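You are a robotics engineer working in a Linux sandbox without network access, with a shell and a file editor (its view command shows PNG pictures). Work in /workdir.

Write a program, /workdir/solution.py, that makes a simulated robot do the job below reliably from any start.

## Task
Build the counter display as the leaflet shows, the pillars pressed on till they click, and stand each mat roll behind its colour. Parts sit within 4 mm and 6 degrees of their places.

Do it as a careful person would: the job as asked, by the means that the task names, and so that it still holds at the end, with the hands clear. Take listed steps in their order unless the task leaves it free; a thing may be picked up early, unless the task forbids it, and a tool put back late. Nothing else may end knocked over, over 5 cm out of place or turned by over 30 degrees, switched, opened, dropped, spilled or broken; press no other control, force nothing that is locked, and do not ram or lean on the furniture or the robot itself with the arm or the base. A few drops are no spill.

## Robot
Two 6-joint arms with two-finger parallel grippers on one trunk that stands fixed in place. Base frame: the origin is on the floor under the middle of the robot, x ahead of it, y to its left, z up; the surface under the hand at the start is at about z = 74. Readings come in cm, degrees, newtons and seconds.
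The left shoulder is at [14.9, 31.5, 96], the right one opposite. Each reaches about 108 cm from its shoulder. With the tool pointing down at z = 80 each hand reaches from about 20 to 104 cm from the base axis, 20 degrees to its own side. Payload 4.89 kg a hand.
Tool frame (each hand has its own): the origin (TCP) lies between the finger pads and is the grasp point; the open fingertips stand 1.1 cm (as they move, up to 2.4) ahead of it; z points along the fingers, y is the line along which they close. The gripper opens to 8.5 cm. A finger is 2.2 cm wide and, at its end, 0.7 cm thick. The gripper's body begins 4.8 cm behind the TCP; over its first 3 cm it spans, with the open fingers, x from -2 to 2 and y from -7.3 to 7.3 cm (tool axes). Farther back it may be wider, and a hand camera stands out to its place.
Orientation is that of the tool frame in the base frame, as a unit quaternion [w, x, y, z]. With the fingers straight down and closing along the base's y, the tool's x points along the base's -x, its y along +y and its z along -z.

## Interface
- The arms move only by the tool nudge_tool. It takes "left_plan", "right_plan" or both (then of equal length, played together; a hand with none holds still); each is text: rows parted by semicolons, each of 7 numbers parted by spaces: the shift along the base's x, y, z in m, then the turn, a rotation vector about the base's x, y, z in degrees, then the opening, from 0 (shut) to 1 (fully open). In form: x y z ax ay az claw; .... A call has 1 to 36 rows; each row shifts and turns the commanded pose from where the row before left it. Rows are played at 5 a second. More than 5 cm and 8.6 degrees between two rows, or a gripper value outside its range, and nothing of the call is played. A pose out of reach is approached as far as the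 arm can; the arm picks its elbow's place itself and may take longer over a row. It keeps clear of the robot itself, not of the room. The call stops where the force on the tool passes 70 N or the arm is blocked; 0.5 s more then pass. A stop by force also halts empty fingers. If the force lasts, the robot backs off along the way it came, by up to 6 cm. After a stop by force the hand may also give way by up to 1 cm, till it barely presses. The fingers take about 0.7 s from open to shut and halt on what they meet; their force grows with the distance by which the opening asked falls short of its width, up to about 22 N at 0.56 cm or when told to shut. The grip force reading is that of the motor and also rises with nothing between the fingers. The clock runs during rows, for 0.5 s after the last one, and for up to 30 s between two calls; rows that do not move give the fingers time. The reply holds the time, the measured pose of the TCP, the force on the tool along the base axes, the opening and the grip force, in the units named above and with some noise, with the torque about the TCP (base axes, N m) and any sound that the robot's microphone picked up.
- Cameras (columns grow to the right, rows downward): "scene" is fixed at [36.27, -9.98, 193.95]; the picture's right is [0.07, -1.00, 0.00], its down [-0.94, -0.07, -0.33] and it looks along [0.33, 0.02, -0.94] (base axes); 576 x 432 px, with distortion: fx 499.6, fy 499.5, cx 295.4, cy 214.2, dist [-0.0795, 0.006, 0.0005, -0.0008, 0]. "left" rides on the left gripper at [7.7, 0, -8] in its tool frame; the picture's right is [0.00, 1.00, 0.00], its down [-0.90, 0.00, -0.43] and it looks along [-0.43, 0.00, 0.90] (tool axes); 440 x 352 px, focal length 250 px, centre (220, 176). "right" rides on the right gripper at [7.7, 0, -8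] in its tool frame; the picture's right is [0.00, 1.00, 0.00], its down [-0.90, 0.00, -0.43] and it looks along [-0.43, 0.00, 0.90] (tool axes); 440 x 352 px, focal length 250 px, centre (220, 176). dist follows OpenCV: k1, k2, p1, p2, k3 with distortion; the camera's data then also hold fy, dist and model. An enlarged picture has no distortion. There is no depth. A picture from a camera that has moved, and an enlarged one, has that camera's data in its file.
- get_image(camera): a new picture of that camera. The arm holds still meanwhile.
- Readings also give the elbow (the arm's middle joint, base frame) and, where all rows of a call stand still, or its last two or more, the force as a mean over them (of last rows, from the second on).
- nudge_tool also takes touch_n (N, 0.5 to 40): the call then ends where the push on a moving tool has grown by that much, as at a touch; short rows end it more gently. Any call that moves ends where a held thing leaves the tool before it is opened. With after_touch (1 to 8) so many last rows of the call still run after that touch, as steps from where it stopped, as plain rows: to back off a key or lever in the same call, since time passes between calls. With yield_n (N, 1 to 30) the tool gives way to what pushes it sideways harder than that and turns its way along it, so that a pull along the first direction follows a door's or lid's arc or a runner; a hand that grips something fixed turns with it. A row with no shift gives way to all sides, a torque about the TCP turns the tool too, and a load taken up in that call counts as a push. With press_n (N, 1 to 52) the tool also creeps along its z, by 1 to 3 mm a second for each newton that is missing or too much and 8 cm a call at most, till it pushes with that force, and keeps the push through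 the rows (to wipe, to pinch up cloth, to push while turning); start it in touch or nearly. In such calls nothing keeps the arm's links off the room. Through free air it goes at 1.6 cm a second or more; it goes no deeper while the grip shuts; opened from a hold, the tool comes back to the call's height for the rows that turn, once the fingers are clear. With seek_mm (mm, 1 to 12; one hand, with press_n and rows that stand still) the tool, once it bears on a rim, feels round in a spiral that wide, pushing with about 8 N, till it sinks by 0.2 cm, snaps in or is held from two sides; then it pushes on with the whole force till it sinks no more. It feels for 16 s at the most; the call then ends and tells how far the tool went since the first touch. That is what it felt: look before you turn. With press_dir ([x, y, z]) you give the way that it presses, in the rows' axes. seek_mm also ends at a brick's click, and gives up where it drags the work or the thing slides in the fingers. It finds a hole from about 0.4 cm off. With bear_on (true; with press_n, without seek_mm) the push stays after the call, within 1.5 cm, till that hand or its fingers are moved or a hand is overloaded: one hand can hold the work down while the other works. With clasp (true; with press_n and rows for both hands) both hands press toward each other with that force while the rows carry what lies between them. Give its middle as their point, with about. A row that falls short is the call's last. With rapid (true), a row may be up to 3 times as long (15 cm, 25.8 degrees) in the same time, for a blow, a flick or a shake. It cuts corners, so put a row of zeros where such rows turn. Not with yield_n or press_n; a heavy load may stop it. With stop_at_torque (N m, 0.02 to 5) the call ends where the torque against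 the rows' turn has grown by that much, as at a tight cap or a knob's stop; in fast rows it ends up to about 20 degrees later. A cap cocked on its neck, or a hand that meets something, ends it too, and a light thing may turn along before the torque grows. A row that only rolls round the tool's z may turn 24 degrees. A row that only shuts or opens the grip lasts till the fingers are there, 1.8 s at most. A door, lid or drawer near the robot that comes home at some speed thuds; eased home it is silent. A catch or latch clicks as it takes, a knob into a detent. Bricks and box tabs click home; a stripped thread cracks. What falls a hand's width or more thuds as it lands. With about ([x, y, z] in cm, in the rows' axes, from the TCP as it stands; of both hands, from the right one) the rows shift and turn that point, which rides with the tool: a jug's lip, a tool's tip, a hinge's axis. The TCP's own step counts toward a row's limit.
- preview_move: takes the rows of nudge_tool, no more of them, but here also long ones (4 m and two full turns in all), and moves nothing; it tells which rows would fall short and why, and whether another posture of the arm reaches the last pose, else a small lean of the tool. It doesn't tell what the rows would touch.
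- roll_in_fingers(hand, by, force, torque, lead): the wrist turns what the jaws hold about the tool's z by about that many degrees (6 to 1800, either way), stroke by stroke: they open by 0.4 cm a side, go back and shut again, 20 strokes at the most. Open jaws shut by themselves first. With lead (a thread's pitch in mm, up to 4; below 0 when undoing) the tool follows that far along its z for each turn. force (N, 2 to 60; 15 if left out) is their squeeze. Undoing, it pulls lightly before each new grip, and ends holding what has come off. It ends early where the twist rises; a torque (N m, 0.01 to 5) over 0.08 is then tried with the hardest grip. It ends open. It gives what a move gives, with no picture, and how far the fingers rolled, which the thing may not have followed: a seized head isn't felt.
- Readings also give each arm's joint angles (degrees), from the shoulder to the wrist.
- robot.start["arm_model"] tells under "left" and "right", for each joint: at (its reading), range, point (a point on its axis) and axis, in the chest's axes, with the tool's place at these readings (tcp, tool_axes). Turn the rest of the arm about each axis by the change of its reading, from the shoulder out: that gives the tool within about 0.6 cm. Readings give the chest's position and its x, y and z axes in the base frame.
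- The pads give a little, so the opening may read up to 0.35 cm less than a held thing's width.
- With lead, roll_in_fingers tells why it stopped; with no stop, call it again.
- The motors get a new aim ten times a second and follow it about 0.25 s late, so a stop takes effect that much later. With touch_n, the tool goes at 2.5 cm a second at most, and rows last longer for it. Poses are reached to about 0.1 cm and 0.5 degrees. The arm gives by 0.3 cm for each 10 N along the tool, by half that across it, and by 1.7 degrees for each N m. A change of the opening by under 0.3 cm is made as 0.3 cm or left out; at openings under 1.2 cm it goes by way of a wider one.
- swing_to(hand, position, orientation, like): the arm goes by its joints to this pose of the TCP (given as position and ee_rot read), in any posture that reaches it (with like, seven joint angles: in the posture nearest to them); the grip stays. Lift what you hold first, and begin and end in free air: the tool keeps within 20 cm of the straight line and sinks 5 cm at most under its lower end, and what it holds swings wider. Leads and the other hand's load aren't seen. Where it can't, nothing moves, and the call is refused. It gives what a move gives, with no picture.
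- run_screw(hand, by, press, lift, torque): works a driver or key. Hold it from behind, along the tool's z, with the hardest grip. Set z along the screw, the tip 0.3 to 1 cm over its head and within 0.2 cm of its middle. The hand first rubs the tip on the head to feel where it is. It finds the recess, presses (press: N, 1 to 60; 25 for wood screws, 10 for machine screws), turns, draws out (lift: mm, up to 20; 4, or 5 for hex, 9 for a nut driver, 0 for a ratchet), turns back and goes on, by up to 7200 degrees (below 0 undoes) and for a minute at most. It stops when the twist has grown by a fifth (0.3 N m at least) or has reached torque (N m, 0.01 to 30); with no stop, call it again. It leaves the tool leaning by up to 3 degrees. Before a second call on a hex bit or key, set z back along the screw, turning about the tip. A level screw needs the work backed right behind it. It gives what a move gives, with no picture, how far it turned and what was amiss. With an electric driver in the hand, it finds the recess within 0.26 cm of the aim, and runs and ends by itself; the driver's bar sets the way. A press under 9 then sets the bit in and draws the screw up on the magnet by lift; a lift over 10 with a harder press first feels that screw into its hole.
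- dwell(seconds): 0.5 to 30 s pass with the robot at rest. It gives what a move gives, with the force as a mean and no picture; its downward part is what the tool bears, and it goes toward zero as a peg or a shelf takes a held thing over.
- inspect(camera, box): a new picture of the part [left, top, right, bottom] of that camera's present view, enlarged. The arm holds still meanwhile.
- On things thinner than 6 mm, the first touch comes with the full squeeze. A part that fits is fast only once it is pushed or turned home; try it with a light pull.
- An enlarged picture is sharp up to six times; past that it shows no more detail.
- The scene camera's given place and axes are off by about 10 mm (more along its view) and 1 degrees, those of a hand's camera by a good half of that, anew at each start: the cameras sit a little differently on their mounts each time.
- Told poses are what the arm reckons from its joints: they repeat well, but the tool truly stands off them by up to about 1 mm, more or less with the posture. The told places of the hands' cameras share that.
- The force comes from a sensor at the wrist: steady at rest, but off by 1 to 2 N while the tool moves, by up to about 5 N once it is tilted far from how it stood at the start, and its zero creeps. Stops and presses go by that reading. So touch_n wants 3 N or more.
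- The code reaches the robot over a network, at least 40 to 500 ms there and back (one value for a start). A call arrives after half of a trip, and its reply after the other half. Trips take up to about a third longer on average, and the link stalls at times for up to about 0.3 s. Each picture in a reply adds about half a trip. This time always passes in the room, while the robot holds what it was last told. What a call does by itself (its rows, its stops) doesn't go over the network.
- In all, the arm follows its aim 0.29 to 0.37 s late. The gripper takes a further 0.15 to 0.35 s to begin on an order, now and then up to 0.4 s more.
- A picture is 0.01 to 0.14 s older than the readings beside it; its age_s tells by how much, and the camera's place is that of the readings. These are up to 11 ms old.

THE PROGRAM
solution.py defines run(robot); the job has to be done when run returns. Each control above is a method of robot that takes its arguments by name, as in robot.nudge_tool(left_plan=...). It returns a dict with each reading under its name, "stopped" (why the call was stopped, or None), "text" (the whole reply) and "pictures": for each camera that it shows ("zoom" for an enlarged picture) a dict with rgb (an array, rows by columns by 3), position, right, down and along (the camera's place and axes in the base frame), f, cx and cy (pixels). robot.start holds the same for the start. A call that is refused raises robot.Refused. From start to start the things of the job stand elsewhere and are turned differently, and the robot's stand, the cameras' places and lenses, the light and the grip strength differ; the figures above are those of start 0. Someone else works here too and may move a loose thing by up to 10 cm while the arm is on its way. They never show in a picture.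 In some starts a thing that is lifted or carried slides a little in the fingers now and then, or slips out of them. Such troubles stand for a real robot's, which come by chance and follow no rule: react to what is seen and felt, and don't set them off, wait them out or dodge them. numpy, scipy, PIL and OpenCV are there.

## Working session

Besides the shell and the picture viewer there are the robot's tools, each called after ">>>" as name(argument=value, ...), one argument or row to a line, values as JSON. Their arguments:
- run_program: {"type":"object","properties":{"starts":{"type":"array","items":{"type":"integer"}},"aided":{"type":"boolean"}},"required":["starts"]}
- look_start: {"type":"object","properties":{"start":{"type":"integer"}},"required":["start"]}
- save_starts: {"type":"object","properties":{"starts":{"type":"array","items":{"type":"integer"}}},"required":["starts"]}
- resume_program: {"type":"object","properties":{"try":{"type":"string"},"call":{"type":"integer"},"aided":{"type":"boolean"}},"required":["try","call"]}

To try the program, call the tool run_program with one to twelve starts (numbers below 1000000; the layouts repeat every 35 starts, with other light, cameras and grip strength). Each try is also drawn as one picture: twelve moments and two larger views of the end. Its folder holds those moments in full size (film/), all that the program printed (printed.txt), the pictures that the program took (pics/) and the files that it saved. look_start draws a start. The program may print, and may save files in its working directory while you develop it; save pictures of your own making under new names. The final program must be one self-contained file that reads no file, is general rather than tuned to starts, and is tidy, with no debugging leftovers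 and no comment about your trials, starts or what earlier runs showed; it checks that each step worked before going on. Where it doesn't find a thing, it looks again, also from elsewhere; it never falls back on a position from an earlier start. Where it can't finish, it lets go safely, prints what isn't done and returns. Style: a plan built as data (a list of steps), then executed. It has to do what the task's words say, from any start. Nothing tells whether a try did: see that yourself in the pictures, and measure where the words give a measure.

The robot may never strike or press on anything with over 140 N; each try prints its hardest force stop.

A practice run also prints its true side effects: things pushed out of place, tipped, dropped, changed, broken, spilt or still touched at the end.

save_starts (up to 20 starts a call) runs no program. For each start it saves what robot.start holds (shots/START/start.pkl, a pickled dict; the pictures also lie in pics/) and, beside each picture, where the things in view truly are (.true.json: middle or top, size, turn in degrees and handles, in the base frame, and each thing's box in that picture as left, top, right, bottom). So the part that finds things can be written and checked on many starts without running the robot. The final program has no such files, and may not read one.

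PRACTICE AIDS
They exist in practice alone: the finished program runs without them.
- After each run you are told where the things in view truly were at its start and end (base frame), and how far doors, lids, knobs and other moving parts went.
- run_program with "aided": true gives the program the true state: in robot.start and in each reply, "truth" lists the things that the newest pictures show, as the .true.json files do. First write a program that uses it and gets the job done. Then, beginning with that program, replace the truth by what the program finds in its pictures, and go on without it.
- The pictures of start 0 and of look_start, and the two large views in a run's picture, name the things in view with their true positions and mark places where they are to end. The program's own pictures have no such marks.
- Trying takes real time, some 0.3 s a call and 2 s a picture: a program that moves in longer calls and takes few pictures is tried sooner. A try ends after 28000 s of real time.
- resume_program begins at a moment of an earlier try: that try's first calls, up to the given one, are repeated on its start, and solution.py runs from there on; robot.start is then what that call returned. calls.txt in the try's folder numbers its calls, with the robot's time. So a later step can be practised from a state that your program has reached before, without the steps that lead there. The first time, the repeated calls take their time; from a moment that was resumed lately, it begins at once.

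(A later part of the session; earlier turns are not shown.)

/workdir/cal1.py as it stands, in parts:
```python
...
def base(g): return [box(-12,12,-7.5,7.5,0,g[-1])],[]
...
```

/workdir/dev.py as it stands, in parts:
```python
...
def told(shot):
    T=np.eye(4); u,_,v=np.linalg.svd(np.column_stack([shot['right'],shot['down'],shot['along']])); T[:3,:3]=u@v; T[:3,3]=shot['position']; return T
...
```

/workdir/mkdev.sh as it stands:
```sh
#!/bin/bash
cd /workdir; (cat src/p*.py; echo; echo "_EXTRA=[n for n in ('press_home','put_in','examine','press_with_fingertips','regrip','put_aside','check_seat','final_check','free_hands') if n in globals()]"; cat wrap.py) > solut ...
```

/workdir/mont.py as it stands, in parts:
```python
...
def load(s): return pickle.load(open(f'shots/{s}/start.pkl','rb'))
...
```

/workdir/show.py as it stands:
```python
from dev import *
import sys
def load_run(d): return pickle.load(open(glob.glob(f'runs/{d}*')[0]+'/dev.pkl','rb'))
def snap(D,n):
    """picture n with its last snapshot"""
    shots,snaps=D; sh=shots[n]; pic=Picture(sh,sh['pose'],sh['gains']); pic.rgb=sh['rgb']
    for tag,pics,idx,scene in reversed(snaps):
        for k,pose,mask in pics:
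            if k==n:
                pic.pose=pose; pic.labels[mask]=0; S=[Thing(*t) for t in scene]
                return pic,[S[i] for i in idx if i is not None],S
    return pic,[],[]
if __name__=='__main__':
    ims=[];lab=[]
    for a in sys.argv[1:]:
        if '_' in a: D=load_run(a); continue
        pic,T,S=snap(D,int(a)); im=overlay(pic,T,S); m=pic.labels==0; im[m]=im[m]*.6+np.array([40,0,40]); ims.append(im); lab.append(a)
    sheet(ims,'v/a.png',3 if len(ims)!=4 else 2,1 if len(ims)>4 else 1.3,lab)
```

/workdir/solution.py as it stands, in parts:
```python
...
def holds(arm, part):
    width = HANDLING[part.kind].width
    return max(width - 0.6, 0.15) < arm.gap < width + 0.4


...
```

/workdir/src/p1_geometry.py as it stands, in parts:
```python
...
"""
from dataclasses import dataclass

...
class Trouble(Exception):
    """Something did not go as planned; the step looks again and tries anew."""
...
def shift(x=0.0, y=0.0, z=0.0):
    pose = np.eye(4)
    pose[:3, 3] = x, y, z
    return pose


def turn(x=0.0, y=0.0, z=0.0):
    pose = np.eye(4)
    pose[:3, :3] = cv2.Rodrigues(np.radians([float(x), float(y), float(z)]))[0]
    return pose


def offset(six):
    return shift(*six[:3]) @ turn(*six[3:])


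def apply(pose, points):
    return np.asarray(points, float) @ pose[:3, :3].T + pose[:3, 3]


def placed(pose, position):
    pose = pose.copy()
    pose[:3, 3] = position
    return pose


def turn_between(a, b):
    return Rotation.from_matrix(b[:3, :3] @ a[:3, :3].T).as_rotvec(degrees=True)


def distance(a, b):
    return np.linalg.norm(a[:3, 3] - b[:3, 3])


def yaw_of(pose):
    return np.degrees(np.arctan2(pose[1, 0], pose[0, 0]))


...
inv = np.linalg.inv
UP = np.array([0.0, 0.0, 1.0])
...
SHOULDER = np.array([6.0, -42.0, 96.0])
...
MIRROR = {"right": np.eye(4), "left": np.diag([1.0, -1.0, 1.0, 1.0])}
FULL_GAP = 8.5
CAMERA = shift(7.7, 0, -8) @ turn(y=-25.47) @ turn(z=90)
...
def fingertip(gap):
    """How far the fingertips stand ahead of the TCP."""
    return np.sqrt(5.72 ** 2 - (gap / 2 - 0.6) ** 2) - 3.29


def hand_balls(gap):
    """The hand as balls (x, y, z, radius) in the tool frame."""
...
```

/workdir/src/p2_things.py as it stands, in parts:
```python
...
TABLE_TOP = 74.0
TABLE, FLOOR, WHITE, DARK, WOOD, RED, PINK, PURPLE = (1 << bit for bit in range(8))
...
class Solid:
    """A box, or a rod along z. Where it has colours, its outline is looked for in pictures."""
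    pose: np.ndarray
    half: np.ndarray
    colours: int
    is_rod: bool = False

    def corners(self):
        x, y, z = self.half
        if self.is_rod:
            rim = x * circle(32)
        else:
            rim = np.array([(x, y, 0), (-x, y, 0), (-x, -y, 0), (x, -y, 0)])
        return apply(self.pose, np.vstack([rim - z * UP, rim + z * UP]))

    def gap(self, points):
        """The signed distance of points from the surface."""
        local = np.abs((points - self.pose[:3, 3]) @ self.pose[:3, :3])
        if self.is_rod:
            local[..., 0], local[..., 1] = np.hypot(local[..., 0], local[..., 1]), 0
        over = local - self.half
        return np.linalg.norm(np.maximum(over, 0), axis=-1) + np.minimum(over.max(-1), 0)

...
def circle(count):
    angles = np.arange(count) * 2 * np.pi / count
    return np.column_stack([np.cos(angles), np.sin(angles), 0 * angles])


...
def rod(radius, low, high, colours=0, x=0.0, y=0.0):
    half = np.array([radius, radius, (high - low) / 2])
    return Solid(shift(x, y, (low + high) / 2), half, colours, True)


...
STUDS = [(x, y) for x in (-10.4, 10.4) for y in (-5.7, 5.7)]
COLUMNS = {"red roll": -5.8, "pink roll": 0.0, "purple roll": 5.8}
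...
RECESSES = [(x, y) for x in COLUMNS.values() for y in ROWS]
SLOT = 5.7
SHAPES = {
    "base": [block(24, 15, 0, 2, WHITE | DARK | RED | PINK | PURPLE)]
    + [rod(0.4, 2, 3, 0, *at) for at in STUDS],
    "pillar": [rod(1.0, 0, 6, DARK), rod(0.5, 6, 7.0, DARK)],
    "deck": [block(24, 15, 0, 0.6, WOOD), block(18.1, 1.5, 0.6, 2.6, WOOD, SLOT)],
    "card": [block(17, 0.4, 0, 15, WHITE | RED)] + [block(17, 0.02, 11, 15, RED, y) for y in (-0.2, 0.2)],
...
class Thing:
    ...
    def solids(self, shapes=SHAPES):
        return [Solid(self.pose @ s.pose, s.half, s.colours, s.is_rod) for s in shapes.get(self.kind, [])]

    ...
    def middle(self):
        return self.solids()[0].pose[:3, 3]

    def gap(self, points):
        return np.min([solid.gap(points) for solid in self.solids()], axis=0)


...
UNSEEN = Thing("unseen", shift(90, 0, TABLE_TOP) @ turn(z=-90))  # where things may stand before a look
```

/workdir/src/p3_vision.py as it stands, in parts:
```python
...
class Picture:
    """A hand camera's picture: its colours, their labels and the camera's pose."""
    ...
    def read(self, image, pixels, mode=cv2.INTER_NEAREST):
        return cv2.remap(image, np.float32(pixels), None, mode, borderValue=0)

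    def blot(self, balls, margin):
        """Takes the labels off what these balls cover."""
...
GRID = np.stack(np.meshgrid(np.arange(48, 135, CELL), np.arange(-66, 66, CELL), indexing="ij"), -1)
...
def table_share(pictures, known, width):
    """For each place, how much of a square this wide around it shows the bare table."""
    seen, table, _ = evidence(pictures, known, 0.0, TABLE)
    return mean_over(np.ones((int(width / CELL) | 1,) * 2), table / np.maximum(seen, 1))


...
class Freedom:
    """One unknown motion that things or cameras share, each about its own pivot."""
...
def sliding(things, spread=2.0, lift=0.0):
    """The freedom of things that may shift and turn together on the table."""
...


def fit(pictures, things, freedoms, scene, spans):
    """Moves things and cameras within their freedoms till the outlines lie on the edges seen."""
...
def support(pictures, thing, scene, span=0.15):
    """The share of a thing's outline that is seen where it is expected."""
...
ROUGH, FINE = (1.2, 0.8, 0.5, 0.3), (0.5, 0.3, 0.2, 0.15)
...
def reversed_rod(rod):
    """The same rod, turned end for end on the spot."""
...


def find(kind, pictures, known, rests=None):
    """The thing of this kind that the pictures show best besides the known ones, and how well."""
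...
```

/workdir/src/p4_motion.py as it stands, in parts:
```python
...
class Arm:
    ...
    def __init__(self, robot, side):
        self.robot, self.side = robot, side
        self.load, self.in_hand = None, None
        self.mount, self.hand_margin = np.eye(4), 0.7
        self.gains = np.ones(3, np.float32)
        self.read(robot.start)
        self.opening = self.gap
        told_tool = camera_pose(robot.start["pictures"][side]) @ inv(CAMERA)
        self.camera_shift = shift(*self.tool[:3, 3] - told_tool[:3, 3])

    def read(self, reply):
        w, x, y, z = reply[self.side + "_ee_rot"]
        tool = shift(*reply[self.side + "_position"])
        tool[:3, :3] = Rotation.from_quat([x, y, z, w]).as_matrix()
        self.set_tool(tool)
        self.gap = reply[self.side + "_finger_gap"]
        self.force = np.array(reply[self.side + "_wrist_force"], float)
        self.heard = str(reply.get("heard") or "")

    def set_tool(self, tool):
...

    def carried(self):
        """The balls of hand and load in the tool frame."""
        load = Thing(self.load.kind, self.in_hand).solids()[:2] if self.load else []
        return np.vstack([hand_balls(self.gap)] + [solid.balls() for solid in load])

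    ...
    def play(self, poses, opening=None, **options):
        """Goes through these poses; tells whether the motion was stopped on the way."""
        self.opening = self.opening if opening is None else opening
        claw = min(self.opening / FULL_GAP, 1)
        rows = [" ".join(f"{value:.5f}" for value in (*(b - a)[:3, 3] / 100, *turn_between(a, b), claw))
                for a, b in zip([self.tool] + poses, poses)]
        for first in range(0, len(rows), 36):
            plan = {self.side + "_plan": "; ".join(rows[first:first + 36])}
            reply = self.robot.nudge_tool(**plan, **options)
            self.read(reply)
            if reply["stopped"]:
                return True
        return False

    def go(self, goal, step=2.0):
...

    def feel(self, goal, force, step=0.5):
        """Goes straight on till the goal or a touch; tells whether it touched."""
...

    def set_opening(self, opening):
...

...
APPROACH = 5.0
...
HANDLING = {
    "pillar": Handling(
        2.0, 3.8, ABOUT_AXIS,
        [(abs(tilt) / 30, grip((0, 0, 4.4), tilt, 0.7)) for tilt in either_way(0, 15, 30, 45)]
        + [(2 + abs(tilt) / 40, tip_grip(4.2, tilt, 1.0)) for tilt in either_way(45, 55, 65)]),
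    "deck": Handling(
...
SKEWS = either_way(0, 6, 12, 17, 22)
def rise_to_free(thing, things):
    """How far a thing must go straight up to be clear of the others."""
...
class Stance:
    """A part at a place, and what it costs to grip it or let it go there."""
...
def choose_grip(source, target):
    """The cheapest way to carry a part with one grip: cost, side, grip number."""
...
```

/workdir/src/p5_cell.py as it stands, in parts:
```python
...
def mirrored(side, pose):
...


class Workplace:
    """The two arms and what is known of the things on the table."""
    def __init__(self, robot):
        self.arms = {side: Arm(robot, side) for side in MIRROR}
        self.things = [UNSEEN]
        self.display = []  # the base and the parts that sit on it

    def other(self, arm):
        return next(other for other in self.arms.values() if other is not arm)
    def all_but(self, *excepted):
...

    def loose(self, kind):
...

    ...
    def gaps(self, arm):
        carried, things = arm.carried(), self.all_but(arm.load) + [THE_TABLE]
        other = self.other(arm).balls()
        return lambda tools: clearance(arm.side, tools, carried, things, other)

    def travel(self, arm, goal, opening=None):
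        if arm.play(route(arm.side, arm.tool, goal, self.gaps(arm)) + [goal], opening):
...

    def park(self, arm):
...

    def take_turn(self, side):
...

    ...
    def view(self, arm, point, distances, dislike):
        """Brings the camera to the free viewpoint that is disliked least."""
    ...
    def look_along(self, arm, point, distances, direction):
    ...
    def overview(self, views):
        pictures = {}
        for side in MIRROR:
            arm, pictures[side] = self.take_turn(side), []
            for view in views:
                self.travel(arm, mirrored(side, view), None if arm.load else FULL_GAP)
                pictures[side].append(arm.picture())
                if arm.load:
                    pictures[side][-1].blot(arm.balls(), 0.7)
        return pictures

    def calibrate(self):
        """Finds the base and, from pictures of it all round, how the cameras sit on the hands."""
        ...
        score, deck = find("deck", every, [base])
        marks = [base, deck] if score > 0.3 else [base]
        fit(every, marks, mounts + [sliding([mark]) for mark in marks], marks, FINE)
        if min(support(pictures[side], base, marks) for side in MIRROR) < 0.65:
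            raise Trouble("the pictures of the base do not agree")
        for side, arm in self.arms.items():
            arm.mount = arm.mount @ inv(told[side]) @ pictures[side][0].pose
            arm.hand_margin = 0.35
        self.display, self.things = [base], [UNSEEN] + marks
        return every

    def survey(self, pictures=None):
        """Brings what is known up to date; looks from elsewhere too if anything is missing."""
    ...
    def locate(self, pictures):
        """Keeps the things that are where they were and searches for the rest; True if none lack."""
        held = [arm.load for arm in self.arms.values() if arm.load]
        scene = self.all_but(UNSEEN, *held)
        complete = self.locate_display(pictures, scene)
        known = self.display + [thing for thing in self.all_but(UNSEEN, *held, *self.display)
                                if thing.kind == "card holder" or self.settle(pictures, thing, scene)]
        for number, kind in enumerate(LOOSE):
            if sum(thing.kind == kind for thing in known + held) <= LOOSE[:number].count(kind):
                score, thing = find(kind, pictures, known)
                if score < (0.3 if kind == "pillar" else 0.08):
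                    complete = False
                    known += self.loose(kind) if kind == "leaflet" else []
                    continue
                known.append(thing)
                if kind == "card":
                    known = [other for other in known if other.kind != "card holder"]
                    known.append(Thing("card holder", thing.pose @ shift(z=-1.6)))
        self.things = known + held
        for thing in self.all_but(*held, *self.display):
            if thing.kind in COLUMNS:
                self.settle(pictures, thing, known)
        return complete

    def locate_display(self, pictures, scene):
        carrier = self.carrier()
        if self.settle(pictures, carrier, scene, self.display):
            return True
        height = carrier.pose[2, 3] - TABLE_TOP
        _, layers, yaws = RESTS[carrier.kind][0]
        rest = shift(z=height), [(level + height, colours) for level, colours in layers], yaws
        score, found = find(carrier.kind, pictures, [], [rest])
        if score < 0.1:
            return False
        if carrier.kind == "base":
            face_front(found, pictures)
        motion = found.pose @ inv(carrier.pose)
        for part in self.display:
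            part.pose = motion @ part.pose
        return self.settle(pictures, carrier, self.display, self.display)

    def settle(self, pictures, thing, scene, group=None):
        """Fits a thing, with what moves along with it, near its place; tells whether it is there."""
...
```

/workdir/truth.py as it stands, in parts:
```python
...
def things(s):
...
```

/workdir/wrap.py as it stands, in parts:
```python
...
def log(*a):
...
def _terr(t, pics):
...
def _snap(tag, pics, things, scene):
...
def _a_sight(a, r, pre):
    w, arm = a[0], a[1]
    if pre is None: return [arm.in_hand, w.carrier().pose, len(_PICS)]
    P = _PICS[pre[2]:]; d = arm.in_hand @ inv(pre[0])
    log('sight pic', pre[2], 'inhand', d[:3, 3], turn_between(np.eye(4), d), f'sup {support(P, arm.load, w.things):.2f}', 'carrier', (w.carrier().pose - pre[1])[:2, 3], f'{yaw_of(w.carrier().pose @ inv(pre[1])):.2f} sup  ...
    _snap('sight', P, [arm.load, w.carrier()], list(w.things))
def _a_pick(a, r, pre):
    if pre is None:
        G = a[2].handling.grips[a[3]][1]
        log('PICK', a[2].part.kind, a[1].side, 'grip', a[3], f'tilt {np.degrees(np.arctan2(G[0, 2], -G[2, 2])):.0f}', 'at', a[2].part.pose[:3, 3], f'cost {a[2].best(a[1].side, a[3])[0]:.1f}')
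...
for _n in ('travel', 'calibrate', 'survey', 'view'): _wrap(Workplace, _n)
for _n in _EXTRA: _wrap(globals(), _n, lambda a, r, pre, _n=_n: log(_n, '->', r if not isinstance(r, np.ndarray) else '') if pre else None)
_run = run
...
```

View /workdir/v/a.png

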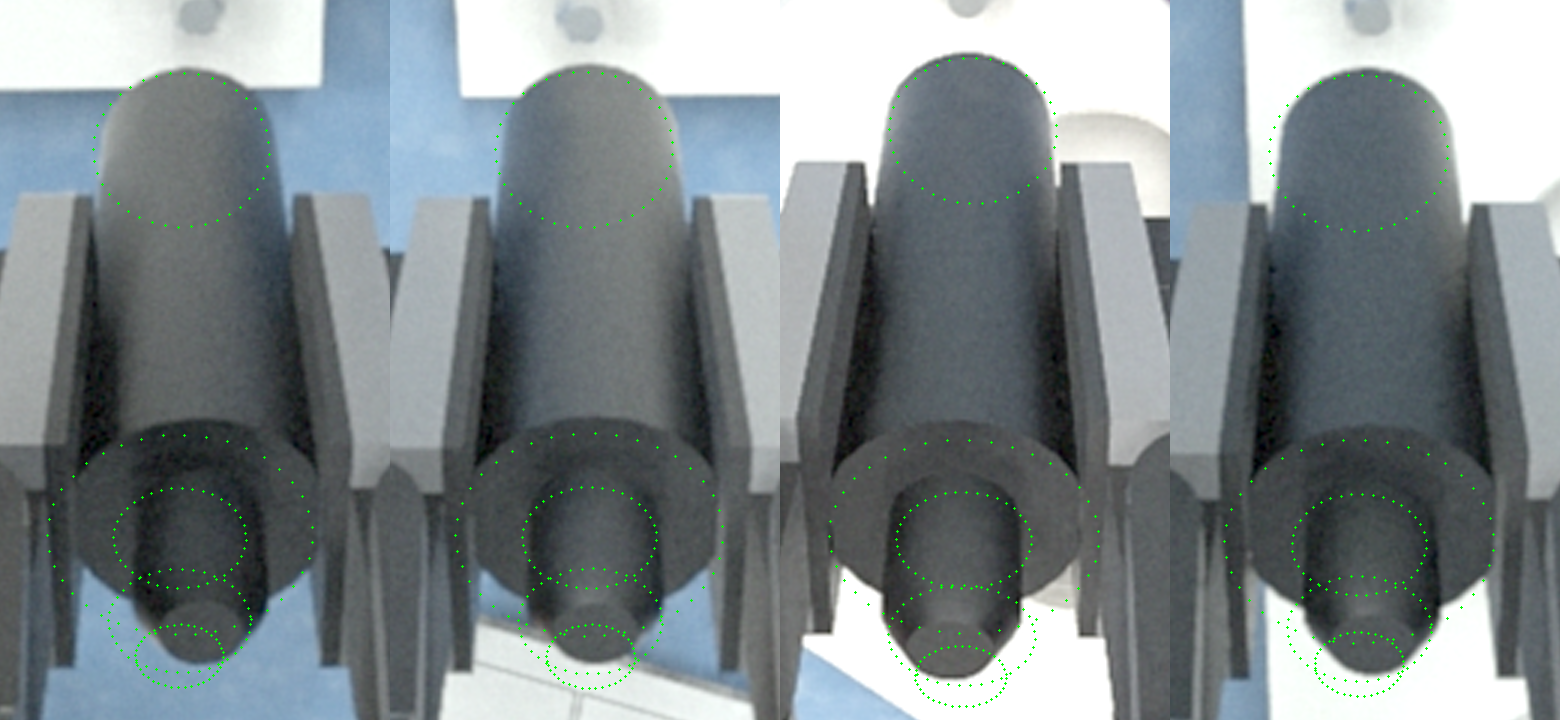

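```bash
cd /workdir && python3 - <<'E'
from show import *
D=load_run('009_start6')
for n in (29,30,31,32,33):
    sh=D[0][n]
    pic=Picture(sh,sh['pose'],sh['gains']); pic.rgb=sh['rgb']
    tool=sh['pose']@inv(CAMERA)
    b=hand_balls(3.6 if n==29 else 1.5); b[:,:3]=apply(tool,b[:,:3]); pic.blot(b,0.9)
    q=[t for t in sh['truth'] if t['name']=='hole deck'][0]
    best=None
    for flip in (0,180):
        d=Thing('deck',shift(*q['centre'])@turn(z=q['yaw']+flip)@shift(z=-1.3))
        fit([pic],[d],[Freedom([d],[1,1,1,5,5,5])],[d],ROUGH+FINE)
        s=support([pic],d,[d])
        if best is None or s>best[0]: best=(s,d)
    s,d=best
    print(n,sh['f'],sh['cx'],sh['cy'],round(s,2),apply(d.pose,[0,0,1.3])-q['centre'],turn_between(turn(z=yaw_of(d.pose)),d.pose),q['tilt'], 'cam', sh['pose'][:3,3], (inv(told(sh))@sh['pose'])[:3,3], turn_between(np.eye(4),inv(told(sh))@sh['pose']))
for n in (15,19,23,26):
    sh=D[0][n]; print(sh['f'],sh['cx'],sh['cy'],(inv(told(sh))@sh['pose'])[:3,3])
E
```

```text
29 281.1 193.1 197.6 0.95 [ 0.02  0.09 -0.07] [-0.19  0.04 -0.  ] 0 cam [ 89.26 -50.92  91.25] [ 0.07  0.24 -0.76] [-0.69 -0.08  0.35]
30 250.5 220.0 176.0 0.91 [ 0.03  0.07 -0.11] [ 0.68  0.6  -0.  ] 1 cam [ 71.31 -17.97  98.66] [-0.14  0.18 -0.79] [-0.69 -0.08  0.35]
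31 250.5 220.0 176.0 0.87 [ 0.11  0.06 -0.18] [ 0.32 -4.79  0.01] 5 cam [ 51.52 -25.09 121.1 ] [-0.16  0.19 -0.8 ] [-0.69 -0.08  0.35]
32 250.5 220.0 176.0 0.87 [ 0.01  0.06 -0.14] [-1.45 -0.94  0.01] 1 cam [ 77.04 -45.7  120.09] [ 0.05  0.21 -0.78] [-0.69 -0.08  0.35]
33 250.5 220.0 176.0 0.81 [ 0.06  0.06 -0.13] [0.13 1.67 0.  ] 1 cam [ 74.9   -0.19 118.84] [-0.18  0.38 -0.69] [-0.69 -0.08  0.35]
471.0 220.0 126.2 [-0.14  0.18 -0.79]
473.0 222.8 126.9 [-0.14  0.18 -0.79]
398.9 224.8 114.7 [0.19 0.39 0.85]
474.0 221.9 128.7 [-0.13  0.18 -0.79]
```

```bash
cd /workdir && python3 - <<'E'
import re
p='src/p2_things.py'; s=open(p).read()
s=s.replace('''    is_rod: bool = False

    def corners(self):''','''    is_rod: bool = False
    taper: float = 1.0

    def corners(self):''')
s=s.replace("np.vstack([rim - z * UP, rim + z * UP])","np.vstack([rim - z * UP, self.taper * rim + z * UP])")
s=s.replace('''"pillar": [rod(1.0, 0, 6, DARK), rod(0.5, 6, 7.0, DARK)],''','''"pillar": [rod(0.95, 0, 6, DARK), rod(0.48, 6, 6.8, DARK), replace(rod(0.48, 6.8, 7.1, DARK), taper=0.6)],''')
s=s.replace("[Solid(self.pose @ s.pose, s.half, s.colours, s.is_rod) for s in shapes.get(self.kind, [])]","[replace(solid, pose=self.pose @ solid.pose) for solid in shapes.get(self.kind, [])]")
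open(p,'w').write(s)
p='src/p1_geometry.py'; s=open(p).read()
s=s.replace("from dataclasses import dataclass","from dataclasses import dataclass, replace")
open(p,'w').write(s)
E
cat > t10.py <<'E'
from show import *
D=load_run('009_start6')
for r,rp,zc,tp in ((0.95,.48,6.8,.6),(0.95,.5,6.8,.6),(0.97,.48,6.8,.6),(0.93,.48,6.8,.6),(0.95,.48,6.7,.6)):
    SHAPES['pillar']=[rod(r,0,6,DARK),rod(rp,6,zc,DARK),replace(rod(rp,zc,7.1,DARK),taper=tp)]
    print(r,rp,zc,tp)
    for n in (15,16,17,19,20,21,23,24,26,27,28):
        sh=D[0][n]; pic,T,S=snap(D,n)
        q=min((t for t in sh['truth'] if t['name']=='pillar'),key=lambda t:np.linalg.norm(np.array(t['centre'])-T[0].middle()))
        out=[]
        for sp in ([1,1,1,1,10,1],[.08,.08,.8,.4,5,.4]):
            p=T[0]; p.pose=shift(*q['centre'])@shift(z=-3.55)
            fr=placed(turn(z=yaw_of(pic.pose@inv(CAMERA))),p.pose[:3,3]+4*UP)
            f=Freedom([p],sp,[fr]); fit([pic],[p],[f],S,ROUGH+FINE)
            out.append(f'{f.amount*f.spread} {support([pic],p,S):.2f}')
        if n in (15,19,23,26,28): print('  ',n,*out)
E
python3 t10.py
```

```text
0.95 0.48 6.8 0.6
   15 [ 0.29 -0.12  0.14  0.38  1.67 -0.07] 0.69 [ 0.05 -0.13 -0.14  0.35  0.01  0.01] 0.63
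   19 [ 0.3  -0.04  0.14 -0.25  1.43 -0.  ] 0.76 [ 0.07 -0.04 -0.14 -0.14 -0.19 -0.01] 0.73
   23 [ 0.3   0.06  0.11 -0.02  1.93 -0.04] 0.85 [ 0.1   0.07 -0.09 -0.05  0.26 -0.  ] 0.81
   26 [ 0.21 -0.09  0.05 -0.02  0.78  0.03] 0.82 [ 0.06 -0.09 -0.13  0.03 -0.35  0.02] 0.82
   28 [ 0.24 -0.04  0.14  0.39  1.88  0.  ] 0.85 [ 0.07 -0.04 -0.05  0.46  0.67  0.01] 0.82
0.95 0.5 6.8 0.6
   15 [ 0.02 -0.13 -0.21  0.46 -0.19 -0.05] 0.71 [-0.   -0.13 -0.22  0.37 -0.27 -0.  ] 0.68
   19 [ 0.41 -0.03  0.24 -0.46  2.21 -0.04] 0.76 [ 0.   -0.04 -0.23 -0.12 -0.6  -0.01] 0.74
   23 [ 0.01  0.07 -0.21 -0.07 -0.44  0.06] 0.81 [ 0.    0.07 -0.2  -0.07 -0.45  0.01] 0.81
   26 [-0.07 -0.09 -0.29  0.11 -1.14  0.16] 0.78 [-0.02 -0.09 -0.23  0.08 -0.75  0.01] 0.79
   28 [ 0.11 -0.04 -0.02  0.4   1.12  0.06] 0.84 [ 0.   -0.04 -0.14  0.42  0.31  0.01] 0.82
0.97 0.48 6.8 0.6
   15 [ 0.18 -0.12  0.02  0.5   1.2  -0.07] 0.69 [ 0.06 -0.12 -0.12  0.41  0.35  0.01] 0.67
   19 [ 0.21 -0.04  0.03 -0.28  1.03 -0.02] 0.76 [ 0.07 -0.04 -0.13 -0.22  0.01  0.01] 0.72
   23 [ 0.2   0.07  0.01 -0.06  1.36 -0.02] 0.85 [ 0.08  0.07 -0.11 -0.09  0.36 -0.  ] 0.85
   26 [ 0.1  -0.09 -0.07 -0.06  0.24  0.07] 0.79 [ 0.05 -0.09 -0.13 -0.04 -0.14  0.01] 0.79
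   28 [ 0.12 -0.05  0.01  0.36  1.32  0.04] 0.83 [ 0.05 -0.05 -0.06  0.37  0.81  0.01] 0.84
0.93 0.48 6.8 0.6
   15 [ 0.28 -0.13  0.12  0.27  1.35 -0.06] 0.76 [ 0.06 -0.13 -0.15  0.28 -0.23  0.01] 0.66
   19 [ 0.59 -0.03  0.49 -0.43  3.2  -0.03] 0.70 [ 0.07 -0.04 -0.15 -0.09 -0.48 -0.01] 0.72
   23 [0.29 0.07 0.08 0.05 1.5  0.06] 0.82 [ 0.09  0.07 -0.11 -0.04 -0.1  -0.  ] 0.78
   26 [ 0.22 -0.08  0.05  0.11  0.64  0.  ] 0.78 [ 0.05 -0.08 -0.14  0.18 -0.62  0.  ] 0.79
   28 [ 0.28 -0.04  0.17  0.49  1.94  0.07] 0.86 [ 0.06 -0.04 -0.08  0.51  0.33  0.02] 0.82
0.95 0.48 6.7 0.6
   15 [ 0.63 -0.11  0.57  0.39  4.05  0.05] 0.72 [ 0.06 -0.12 -0.11  0.36  0.02  0.01] 0.64
   19 [ 0.52 -0.04  0.4  -0.32  2.87 -0.1 ] 0.68 [ 0.06 -0.06 -0.12  0.08 -0.51  0.  ] 0.67
   23 [ 0.42  0.06  0.23 -0.02  2.82  0.01] 0.88 [ 0.13  0.07 -0.05 -0.04  0.42  0.01] 0.83
   26 [ 0.45 -0.09  0.34 -0.09  2.42  0.04] 0.79 [ 0.11 -0.09 -0.05  0.1  -0.09  0.03] 0.82
   28 [ 0.42 -0.04  0.33  0.32  3.04  0.03] 0.83 [ 0.09 -0.04 -0.01  0.35  0.75  0.01] 0.84
```

```bash
cd /workdir && python3 - <<'E'
p='src/p2_things.py'; s=open(p).read()
s=s.replace('''"pillar": [rod(0.95, 0, 6, DARK), rod(0.48, 6, 6.8, DARK), replace(rod(0.48, 6.8, 7.1, DARK), taper=0.6)],''','''"pillar": [rod(0.96, 0, 6, DARK), rod(0.49, 6, 6.8, DARK),
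               replace(rod(0.49, 6.8, 7.1, DARK), taper=0.6)],''')
open(p,'w').write(s)

p='src/p4_motion.py'; s=open(p).read()
s=s.replace('''        self.load, self.in_hand = None, None
''','''        self.load, self.in_hand = None, None
        self.grip, self.origin = None, None  # which grip the load is held with, and where it was
        self.heard = ""
''')
s=s.replace('''        self.force = np.array(reply[self.side + "_wrist_force"], float)
        self.heard = str(reply.get("heard") or "")
''','''        self.heard += str(reply.get("heard") or "")
''')
s=s.replace('''    def carried(self):''','''    def holds(self, part):
        width = HANDLING[part.kind].width
        return max(width - 0.6, 0.15) < self.gap < width + 0.4

    def check_load(self):
        if self.load and not self.holds(self.load):
            raise Trouble(f"the {self.load.kind} has slipped out of the fingers")

    def carried(self):''')
s=s.replace('''            self.read(reply)
            if reply["stopped"]:''','''            self.read(reply)
            self.check_load()
            if reply["stopped"]:''')
open(p,'w').write(s)

p='src/p5_cell.py'; s=open(p).read()
s=s.replace('''        self.display = []  # the base and the parts that sit on it
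''','''        self.display = []  # the base and the parts that sit on it
        self.table = None  # the outline of the table top, as far as it was seen
''')
s=s.replace('''        other = self.other(arm).balls()
        return''','''        other = self.other(arm).balls()
        if self.other(arm).load:
            other = np.vstack([other, other - (0, 0, 6, 0)])
        return''')
s=s.replace('''                self.travel(arm, mirrored(side, view), None if arm.load else FULL_GAP)
                pictures[side].append(arm.picture())
                if arm.load:
                    pictures[side][-1].blot(arm.balls(), 0.7)
''','''                self.travel(arm, mirrored(side, view), FULL_GAP)
                pictures[side].append(arm.picture())
''')
s=s.replace('''        self.display, self.things = [base], [UNSEEN] + marks
''','''        self.display, self.things = [base], [UNSEEN] + marks
        self.table = cv2.convexHull(np.float32(GRID[table_share(every, [], 6) > 0.8]))
''')
s=s.replace('''        held = [arm.load for arm in self.arms.values() if arm.load]
        scene = self.all_but(UNSEEN, *held)
''','''        scene = self.all_but(UNSEEN)
''')
s=s.replace("self.all_but(UNSEEN, *held, *self.display)","self.all_but(UNSEEN, *self.display)")
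s=s.replace("for thing in known + held) <=","for thing in known) <=")
s=s.replace("self.things = known + held\n        for thing in self.all_but(*held, *self.display):","self.things = known\n        for thing in self.all_but(*self.display):")
s=s.replace("score, found = find(carrier.kind, pictures, [], [rest])","held = [arm.load for arm in self.arms.values() if arm.load]\n        score, found = find(carrier.kind, pictures, held, [rest])")
s=s.replace("return self.settle(pictures, carrier, self.display, self.display)","return self.settle(pictures, carrier, self.display + held, self.display)")
open(p,'w').write(s)
E
cat > src/p6_job.py <<'E'


# ---------------------------------------------------------------- picking up and setting down

HEADROOM = 2.5


def is_lying(part):
    return abs(part.pose[2, 2]) < 0.5


def with_holder(work, part):
    return [part] + (work.loose("card holder") if part.kind == "card" else [])


def examine(work, part):
    """A closer look at what the overview leaves unsure: a pillar's ends, the card's place."""
    middle = part.middle()
    arm = work.take_turn("left" if middle[1] > 0 else "right")
    front = part.pose[:3, 1] * np.sign(part.pose[0, 1])
    directions = ([front - 0.9 * UP + aside * part.pose[:3, 0] for aside in (-0.7, 0.7)]
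                  if part.kind == "card" else [-UP])
    pictures = []
    for direction in directions:
        work.look_along(arm, middle, (26, 32, 40), direction)
        pictures.append(arm.picture(np.vstack([part.corners() - 2, part.corners() + 2])))
    if part.kind == "pillar":
        guesses = [part, reversed_rod(part)]
        for guess in guesses:
            fit(pictures, [guess], [sliding([guess])], work.all_but(part), ROUGH + FINE)
        part.pose = max(guesses, key=lambda g: support(pictures, g, work.all_but(part), 0.12)).pose
    if not work.settle(pictures, part, work.things, with_holder(work, part)):
        raise Trouble(f"the {part.kind} is not where it was")


def pick_up(work, arm, source, number):
    part, handling = source.part, source.handling
    hold = handling.grips[number][1]
    on_part = inv(part.pose) @ source.best(arm.side, number)[1]
    work.travel(arm, part.pose @ on_part @ shift(z=-APPROACH), handling.opening)
    planned = part.pose
    picture = arm.picture(np.vstack([part.corners() - 1, part.corners() + 1]))
    if part.kind != "card" and not work.settle([picture], part, work.things):
        raise Trouble(f"the {part.kind} is not where it was")
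    if distance(planned, part.pose) > 0.8:
        raise Trouble(f"the {part.kind} has moved")
    goal = part.pose @ on_part
    arm.go(goal @ shift(z=-APPROACH + 1))
    if arm.feel(goal, 5) and distance(arm.tool, goal) > 0.3:
        arm.go(arm.tool @ shift(z=-APPROACH))
        raise Trouble(f"something is in the way to the {part.kind}")
    arm.go(goal)
    arm.set_opening(0)
    if not arm.holds(part):
        let_go(arm, part)
        raise Trouble(f"the fingers missed the {part.kind}")
    # The jaws centre the part and turn it to lie flat between them.
    twin = min(handling.twins, key=lambda t: np.abs(inv(t @ hold) @ on_part - np.eye(4)).sum())
    slack = inv(arm.tool) @ part.pose @ twin @ hold
    pitch = turn_between(np.eye(4), slack)[1]
    gripped = arm.tool @ offset([slack[0, 3], 0, slack[2, 3], 0, pitch, 0]) @ inv(hold)
    motion = gripped @ inv(part.pose @ twin)
    for thing in with_holder(work, part):
        thing.pose = motion @ thing.pose
    part.pose = gripped
    arm.hold(part)
    arm.grip, arm.origin = number, gripped
    arm.go(shift(z=source.rise + 0.5) @ arm.tool, 1.2)


def let_go(arm, part):
    arm.hold(None)
    arm.set_opening(HANDLING[part.kind].opening)
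    arm.go(arm.tool @ shift(z=-APPROACH), 1.5)


def set_down(work, arm, pose):
    """Lowers the load at a free place till it bears on something, and lets go of it."""
    part = arm.load
    rise = rise_to_free(Thing(part.kind, pose), work.all_but(part))
    work.travel(arm, shift(z=rise + HEADROOM) @ pose @ inv(arm.in_hand))
    find_in_hand(work, arm, [arm.picture(part.corners())])
    arm.go(shift(z=rise) @ pose @ inv(arm.in_hand), 1.0)
    arm.feel(shift(z=-1.5) @ pose @ inv(arm.in_hand), 4)
    let_go(arm, part)


def stopover(work, source, target):
    """A free place on the table to which one grip brings a part and from which another goes on."""
    kind = source.part.kind
    others, way = work.all_but(source.part), target.part.middle()[:2] + (-12, 0)
    for x, y in sorted(GRID[::8, ::8].reshape(-1, 2), key=lambda place: np.linalg.norm(place - way)):
        for yaw in range(0, 360, 30) if kind == "deck" else [0]:
            part = Thing(kind, shift(x, y, TABLE_TOP) @ turn(z=yaw))
            if min(cv2.pointPolygonTest(work.table, corner[:2].tolist(), True)
                   for corner in part.solids()[0].corners()) < 0:
                continue
            balls = part.solids()[0].balls()
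            if min((other.gap(balls[:, :3]) - balls[:, 3]).min() for other in others) < 2.5:
                continue
            stop = Stance(part, others, HEADROOM)
            if choose_grip(stop, target)[0] < 8 and choose_grip(source, stop)[0] < 12:
                return stop
    raise Trouble(f"no grip serves for the {kind}")


# ---------------------------------------------------------------- putting in

# How far a part may be off in the fingers: slid down or swung a little, or anyhow.
SLID, ASKEW = [0.08, 0.06, 0.6, 0.4, 3.0, 0.4], [1.0, 0.1, 1.0, 1.0, 10.0, 1.0]
WATCHED = ("deck", "card")  # the hand that holds these cannot see where they go
AIMS = [(0, 0), (0, 0), (0.2, 0), (-0.2, 0), (0, 0.2), (0, -0.2), (0.4, 0), (-0.4, 0)]


def level_frame(tool):
    """The frame at the fingers with z upward and y along the line on which they close."""
    return placed(turn(z=np.degrees(np.arctan2(-tool[0, 1], tool[1, 1]))), tool[:3, 3])


def find_in_hand(work, arm, pictures):
    """Measures how the load sits in the fingers, in which it may have slid or turned."""
    part, others = arm.load, work.all_but(arm.load)
    guesses = []
    for slide, spread, doubt in [(0, SLID, 0), (1, SLID, 0.04), (2, SLID, 0.08), (0.5, ASKEW, 0.15)]:
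        guess = Thing(part.kind, shift(z=-slide) @ part.pose)
        fit(pictures, [guess], [Freedom([guess], spread, [level_frame(arm.tool)])], others, ROUGH + FINE)
        guesses.append((support(pictures, guess, others, 0.12) - doubt, guess))
        if guesses[-1][0] > 0.7:
            break
    score, guess = max(guesses, key=lambda pair: pair[0])
    if score > 0.3:
        part.pose = guess.pose
        arm.hold(part)


def pictures_of(work, arm, part, seat, enlarged=True):
    """Pictures of a part and its seat: that of the working hand, then that of the watching one."""
    carrier = work.carrier()
    around = (carrier.pose @ seat)[:3, 3] + (4 if part.kind == "pillar" else 7) * circle(8)
    pictures = [arm.picture(np.vstack([part.corners(), around]) if enlarged else None)]
    if part.kind in WATCHED:
        pictures.append(work.other(arm).picture(
            np.vstack([part.corners(), carrier.corners()]) if enlarged else None))
        pictures[1].blot(arm.balls()[:len(hand_balls(0))], 0.6)
    return pictures


def relate(work, pictures, part, freedom):
    """Fits a part and the display in the same pictures; tells whether the display is there."""
    carrier, before = work.carrier(), [member.pose for member in work.display]
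    cameras = [Freedom([picture], [0.15] * 3 + [0.25] * 3) for picture in pictures[1:]]
    fit(pictures, [carrier], [sliding(work.display, 0.7)], work.things, ROUGH)
    fit(pictures, [carrier, part], [sliding(work.display, 0.3), freedom] + cameras, work.things, FINE)
    if support(pictures, carrier, work.things) > 0.45:
        return True
    for member, pose in zip(work.display, before):
        member.pose = pose
    return False


def sight_in(work, arm, seat):
    """Measures how the load sits in the hand and where the display stands; False if it is gone."""
    part = arm.load
    pictures = pictures_of(work, arm, part, seat)
    find_in_hand(work, arm, pictures)
    steady = Freedom([part], [0.04] * 3 + [0.2] * 3, [level_frame(arm.tool)])
    if not relate(work, pictures, part, steady):
        part.pose = arm.tool @ arm.in_hand
        return False
    arm.hold(part)
    return True


def hover(work, arm, place):
    """Carries the load to above its place on the base; returns the seat on the carrier."""
    part = arm.load
    target = Stance(Thing(part.kind, work.display[0].pose @ place), work.all_but(part), HEADROOM)
    cost, tool = target.best(arm.side, arm.grip)
    if cost == np.inf:
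        raise Trouble(f"this grip does not serve for the {part.kind}")
    seated = tool @ inv(target.handling.grips[arm.grip][1])
    work.park(work.other(arm))
    work.travel(arm, shift(z=target.lift) @ seated @ inv(arm.in_hand))
    if part.kind in WATCHED:
        across, slope = seated[:3, 1], (-0.55 if part.kind == "deck" else -0.5)
        work.view(work.other(arm), seated[:3, 3] + (3 if part.kind == "card" else -1) * UP, (38, 48, 60),
                  lambda sights, _: 5 * (1 - np.abs(sights @ across)) + 6 * np.abs(sights[:, 2] - slope))
    return inv(work.carrier().pose) @ seated, target.rise


def line_up(work, arm, seat, rise):
    """Brings the load straight over its seat, so high above it; False if the display is gone."""
    for _ in range(4):
        if not sight_in(work, arm, seat):
            return False
        wanted = shift(z=rise) @ work.carrier().pose @ seat
        error = Thing(arm.load.kind, wanted).corners() - arm.load.corners()
        if np.abs(error[:, :2]).max() > 1.0:
            arm.go(shift(z=HEADROOM) @ wanted @ inv(arm.in_hand), 1.0)
            continue
        arm.go(wanted @ inv(arm.in_hand), 1.0)
        if np.abs(error[:, :2]).max() < 0.15 and np.abs(error[:, 2]).max() < HEADROOM + 0.5:
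            break
    return True


def put_in(work, arm, place):
    """Carries the load to its place and lowers it in; returns its seat on the carrier."""
    part = arm.load
    seat, rise = hover(work, arm, place)
    for aim in AIMS:
        if not line_up(work, arm, seat, rise):
            pictures = pictures_of(work, arm, part, seat, False)
            arm.go(shift(z=10) @ arm.tool)
            if not work.locate_display(pictures + pictures_of(work, arm, part, seat, False), work.things):
                raise Trouble("the display is not where it was")
            seat, rise = hover(work, arm, place)
            continue
        aside = shift(*level_frame(arm.tool)[:3, :2] @ aim)
        goal = aside @ work.carrier().pose @ seat @ inv(arm.in_hand)
        if any(aim):
            arm.go(shift(z=rise) @ goal)
        arm.feel(shift(z=-0.6) @ goal, 6)
        if arm.tool[2, 3] - goal[2, 3] < 0.45:
            return seat
        arm.go(shift(z=rise) @ goal, 1.0)
    raise Trouble(f"the {part.kind} does not go in")


def press_home(arm, force):
    """Pushes straight down; tells whether the catch has clicked."""
    if "snap" not in arm.heard:
        arm.feel(shift(z=-2.0) @ arm.tool, force, 0.25)
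    return "snap" in arm.heard


def press_with_fingertips(arm, pillar):
    """Pushes on a pillar's peg with the shut fingers; tells whether it has clicked."""
    corner = np.sign(arm.tool[2, 0]) * -1.0 * min(abs(arm.tool[2, 0]) * 8, 1)
    on_peg = placed(arm.tool, apply(pillar.pose, 7.1 * UP)) @ shift(-corner, 0, -fingertip(0))
    arm.go(shift(z=2) @ arm.tool)
    arm.set_opening(0)
    arm.go(shift(z=1.5) @ on_peg)
    arm.feel(shift(z=-0.5) @ on_peg, 4)
    clicked = press_home(arm, 28)
    arm.go(shift(z=APPROACH) @ on_peg)
    return clicked


def check_seat(work, arm, part, seat):
    """Looks at the part just let go of; it has to sit in its seat."""
    pictures = pictures_of(work, arm, part, seat)
    relate(work, pictures, part, Freedom([part], [0.3, 0.3, 0.5, 2, 2, 2 * (part.kind in WATCHED)]))
    seated = Thing(part.kind, work.carrier().pose @ seat)
    if support(pictures, part, work.things) < 0.35:
        raise Trouble(f"the {part.kind} is not in its seat")
    if np.linalg.norm(part.middle() - seated.middle()) > 0.55:
        raise Trouble(f"the {part.kind} does not sit right")


# ---------------------------------------------------------------- the job

ATTEMPTS = 5


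@dataclass
class Step:
    """One part to be fitted, its place on the base and, once done, the part that sits there."""
    kind: str
    place: np.ndarray
    name: str
    part: Thing = None


def make_plan(base):
    """The leaflet's steps. Of like parts the farthest go first, so the hand need not pass them."""
    def farthest_first(places, side):
        shoulder = apply(inv(base.pose) @ MIRROR[side], SHOULDER)[:2]
        return sorted(places, key=lambda place: -np.linalg.norm(place - shoulder))

    colour_at = {x: kind for kind, x in COLUMNS.items()}
    plan = [Step("pillar", shift(x, y, 2.0), f"pillar {number + 1} on its stud")
            for number, (x, y) in enumerate(farthest_first(STUDS, "right"))]
    plan += [Step("deck", shift(z=8.0), "the deck on the pillars")]
    plan += [Step(colour_at[x], shift(x, y, 1.2), f"the {'front' if y < 0 else 'back'} {colour_at[x]}")
             for x, y in farthest_first(RECESSES, "left")]
    return plan + [Step("card", shift(0, SLOT, 8.6), "the header card in its slot")]


def choose_part(work, step):
    """The loose part that suits a step best, as it stands and as it is to stand."""
    seated = Thing(step.kind, work.display[0].pose @ step.place)
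    parts = work.loose(step.kind)
    in_the_way = [part for part in parts if seated.gap(part.middle()) < 2]
    if not parts:
        raise Trouble(f"no {step.kind} is to be seen")
    return min(((Stance(part, work.all_but(part), skews=SKEWS if step.kind == "card" else (0,)),
                 Stance(seated, work.all_but(part), HEADROOM)) for part in in_the_way or parts),
               key=lambda stances: choose_grip(*stances)[0])


def fetch(work, step):
    """Takes a part for this step with a grip that serves at its place; returns the arm."""
    source, target = choose_part(work, step)
    if is_lying(source.part) or step.kind == "card":
        examine(work, source.part)
        source, target = choose_part(work, step)
    if choose_grip(source, target)[0] == np.inf and step.kind != "card":
        stop = stopover(work, source, target)
        _, side, number = choose_grip(source, stop)
        arm = work.take_turn(side)
        pick_up(work, arm, source, number)
        set_down(work, arm, stop.best(side, number)[1] @ inv(stop.handling.grips[number][1]))
        source, target = choose_part(work, step)
    cost, side, number = choose_grip(source, target)
    if cost == np.inf:
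        raise Trouble(f"no grip serves for the {step.kind}")
    arm = work.take_turn(side)
    pick_up(work, arm, source, number)
    return arm


def fit_part(work, step):
    arm = fetch(work, step)
    part, arm.heard = arm.load, ""
    seat = put_in(work, arm, step.place)
    fast = step.kind != "pillar" or press_home(arm, 20)
    part.pose = work.carrier().pose @ seat
    let_go(arm, part)
    check_seat(work, arm, part, seat)
    part.pose = work.carrier().pose @ seat
    if not fast and not press_with_fingertips(arm, part):
        raise Trouble("the pillar has not clicked")
    work.display.append(part)
    step.part = part


def free_hands(work):
    """Forgets a load that is gone and takes one that is still held back to where it was."""
    for arm in work.arms.values():
        if arm.load and arm.holds(arm.load):
            work.park(work.other(arm))
            set_down(work, arm, arm.origin)
        elif arm.load:
            work.things.remove(arm.load)
            arm.hold(None)


def carry_out(work, step):
    """Does a step; after a trouble it surveys the table and tries anew."""
    for attempt in range(ATTEMPTS):
        try:
            if attempt:
                free_hands(work)
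                work.survey()
            fit_part(work, step)
            return
        except Trouble as trouble:
            print(f"{step.name}: {trouble}")
    raise Trouble(f"gave up on {step.name}")


def run(robot):
    work, plan = Workplace(robot), []
    try:
        work.survey(work.calibrate())
        plan = make_plan(work.display[0])
        for step in plan:
            carry_out(work, step)
    except Trouble as trouble:
        print(trouble)
    try:
        free_hands(work)
        for arm in work.arms.values():
            work.park(arm)
    except Trouble as trouble:
        print(f"clearing the hands: {trouble}")
    undone = [step.name for step in plan if not step.part] if plan else ["everything"]
    print("Not done: " + ", ".join(undone) if undone else "The display is built.")
E
python3 - <<'E'
p='/workdir/wrap.py'; s=open(p).read()
s=s.replace('''def _a_pick(''','''def _a_check(a, r, pre):
    pass
_cs = check_seat
def check_seat(work, arm, part, seat):
    n = len(_PICS)
    try: _cs(work, arm, part, seat)
    finally:
        P = _PICS[n:]; d = inv(work.carrier().pose @ seat) @ part.pose
        log('CHECK pic', n, 'off', d[:3, 3], turn_between(np.eye(4), d), f'sup {support(P, part, work.things):.2f} carrier {support(P, work.carrier(), work.things):.2f}', _terr(part, P))
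        _snap('check', P, [part, work.carrier()], list(work.things))
def _a_pick(''')
s=s.replace("log('sight pic', pre[2],","log('sight', r, 'pic', pre[2],")
s=s.replace("_terr(w.carrier(), P)[:24])","_terr(w.carrier(), P)[:40])")
s=s.replace("def _a_pick(a, r, pre):\n    if pre is None:","def _a_pick(a, r, pre):\n    if pre is not None and a[2].part.kind == 'card': _snap('pick', _PICS[-1:], [], [])\n    if pre is None:")
open(p,'w').write(s)
E
sed -i "s/'press_home','put_in','examine','press_with_fingertips','regrip','put_aside','check_seat','final_check','free_hands'/'press_home','examine','press_with_fingertips','stopover','set_down','final_check','free_hands','hover','put_in','check_seat','fetch'/" mkdev.sh
sed -i "s/lambda a, r, pre, _n=_n: log(_n, '->', r if not isinstance(r, np.ndarray) else '') if pre else None/lambda a, r, pre, _n=_n: log(_n, '->', r if isinstance(r, bool) else '') if pre and _n not in ('hover', 'put_in', 'check_seat', 'fetch') else None/" wrap.py
./mkdev.sh && echo ok
```

```text
ok
```

>>> run_program(
  starts=[6,0],
  aided=true,
)

```text
start 6: the program ran to its end; ended at 239 s after 75 calls; force stops 0; side effects: cd pillar1 is still touched; picture: runs/010_start6/film.png
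truly, at the start (base frame, cm): display base middle [77.9, -10.8, 75.5], turned -168.0 degrees; mat roll middle [78.0, 11.0, 82.1], turned 35.0 degrees; mat roll middle [70.3, 8.2, 82.1], turned 85.0 degrees; header card middle [93.6, 23.4, 83.1], turned -101.0 degrees; mat roll middle [75.1, 18.7, 82.1], turned -115.0 degrees; mat roll middle [75.6, 5.8, 82.1], turned 135.0 degrees; hole deck middle [81.7, -45.1, 75.3], turned -74.0 degrees; mat roll middle [80.4, 16.3, 82.1], turned -65.0 degrees; mat roll middle [72.7, 13.4, 82.1], turned -15.0 degrees; pillar middle [62.5, -26.0, 77.5], turned -106.0 degrees; pillar middle [79.1, -25.0, 77.5], turned -78.0 degrees; pillar middle [74.7, -26.6, 77.5], turned -94.0 degrees; pillar middle [62.2, -32.1, 77.5], turned -124.0 degrees; roll holder middle [75.4, 12.2, 75.6], turned -115.0 degrees; card holder middle [93.6, 23.4, 75.7], turned -101.0 degrees
truly, at the end (base frame, cm): display base middle [87.1, -13.4, 75.5], turned -169.0 degrees; mat roll middle [78.0, 11.0, 82.1], turned 35.0 degrees; mat roll middle [70.3, 8.2, 82.1], turned 85.0 degrees; header card middle [93.6, 23.4, 83.1], turned -101.0 degrees; mat roll middle [75.1, 18.7, 82.1], turned -115.0 degrees; mat roll middle [75.6, 5.8, 82.1], turned 135.0 degrees; hole deck middle [81.7, -45.1, 75.3], turned -74.0 degrees; mat roll middle [80.4, 16.3, 82.1], turned -65.0 degrees; mat roll middle [72.7, 13.4, 82.1], turned -15.0 degrees; pillar middle [62.5, -26.0, 77.5], turned -106.0 degrees; pillar middle [86.8, -3.2, 92.8], turned -78.0 degrees; pillar middle [74.7, -26.6, 77.5], turned -94.0 degrees; pillar middle [62.2, -32.1, 77.5], turned -124.0 degrees; roll holder middle [75.4, 12.2, 75.6], turned -115.0 degrees; leaflet middle [111.0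, -23.1, 87.3], turned -101.0 degrees; card holder middle [93.6, 23.4, 75.7], turned -101.0 degrees
pillar 1 on its stud: the pillar is not where it was
pillar 1 on its stud: the pillar is not where it was
pillar 1 on its stud: the display is not where it was
pillar 1 on its stud: the pose is out of reach
pillar 1 on its stud: the pose is out of reach
gave up on pillar 1 on its stud
clearing the hands: the pose is out of reach
Not done: pillar 1 on its stud, pillar 2 on its stud, pillar 3 on its stud, pillar 4 on its stud, the deck on the pillars, the back red roll, the back pink roll, the front red roll, the back purple roll, the front pink roll, the front purple roll, the header card in its slot

start 0: the program ran to its end; ended at 560 s after 180 calls; force stops 0; side effects: none; picture: runs/010_start0/film.png
truly, at the start (base frame, cm): display base middle [83.1, -6.9, 75.5], turned 144.0 degrees; mat roll middle [73.5, 18.1, 82.1], turned 25.0 degrees; mat roll middle [65.4, 16.7, 82.1], turned 75.0 degrees; header card middle [96.4, 25.0, 83.1], turned -93.0 degrees; mat roll middle [72.1, 26.2, 82.1], turned -125.0 degrees; mat roll middle [70.2, 13.3, 82.1], turned 125.0 degrees; hole deck middle [87.0, -38.2, 75.3], turned 133.0 degrees; mat roll middle [76.9, 22.8, 82.1], turned -75.0 degrees; mat roll middle [68.8, 21.4, 82.1], turned -25.0 degrees; pillar middle [64.3, -16.5, 75.0], turned 0.0 degrees; pillar middle [64.4, -20.5, 77.5], turned -96.0 degrees; pillar middle [67.8, -29.6, 75.0], turned 140.0 degrees; pillar middle [60.7, -27.8, 77.5], turned -93.0 degrees
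truly, at the end (base frame, cm): display base middle [83.1, -6.9, 75.5], turned 144.0 degrees; mat roll middle [73.5, 18.1, 82.1], turned 25.0 degrees; mat roll middle [65.4, 16.7, 82.1], turned 75.0 degrees; header card middle [96.4, 25.0, 83.1], turned -93.0 degrees; mat roll middle [72.1, 26.2, 82.1], turned -125.0 degrees; mat roll middle [70.2, 13.3, 82.1], turned 125.0 degrees; hole deck middle [87.0, -38.2, 75.3], turned 133.0 degrees; mat roll middle [76.9, 22.8, 82.1], turned -75.0 degrees; mat roll middle [68.8, 21.4, 82.1], turned -25.0 degrees; pillar middle [78.1, 3.9, 79.6], turned -157.0 degrees; pillar middle [88.1, -17.6, 79.6], turned -86.0 degrees; pillar middle [67.8, -29.6, 75.0], turned 140.0 degrees; pillar middle [94.8, -8.4, 79.6], turned -81.0 degrees
pillar 4 on its stud: the pillar is not where it was
pillar 4 on its stud: the pillar is not where it was
pillar 4 on its stud: the pillar is not where it was
pillar 4 on its stud: the pillar is not where it was
pillar 4 on its stud: the pillar is not where it was
gave up on pillar 4 on its stud
Not done: pillar 4 on its stud, the deck on the pillars, the front red roll, the back red roll, the front pink roll, the back pink roll, the front purple roll, the back purple roll, the header card in its slot
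```

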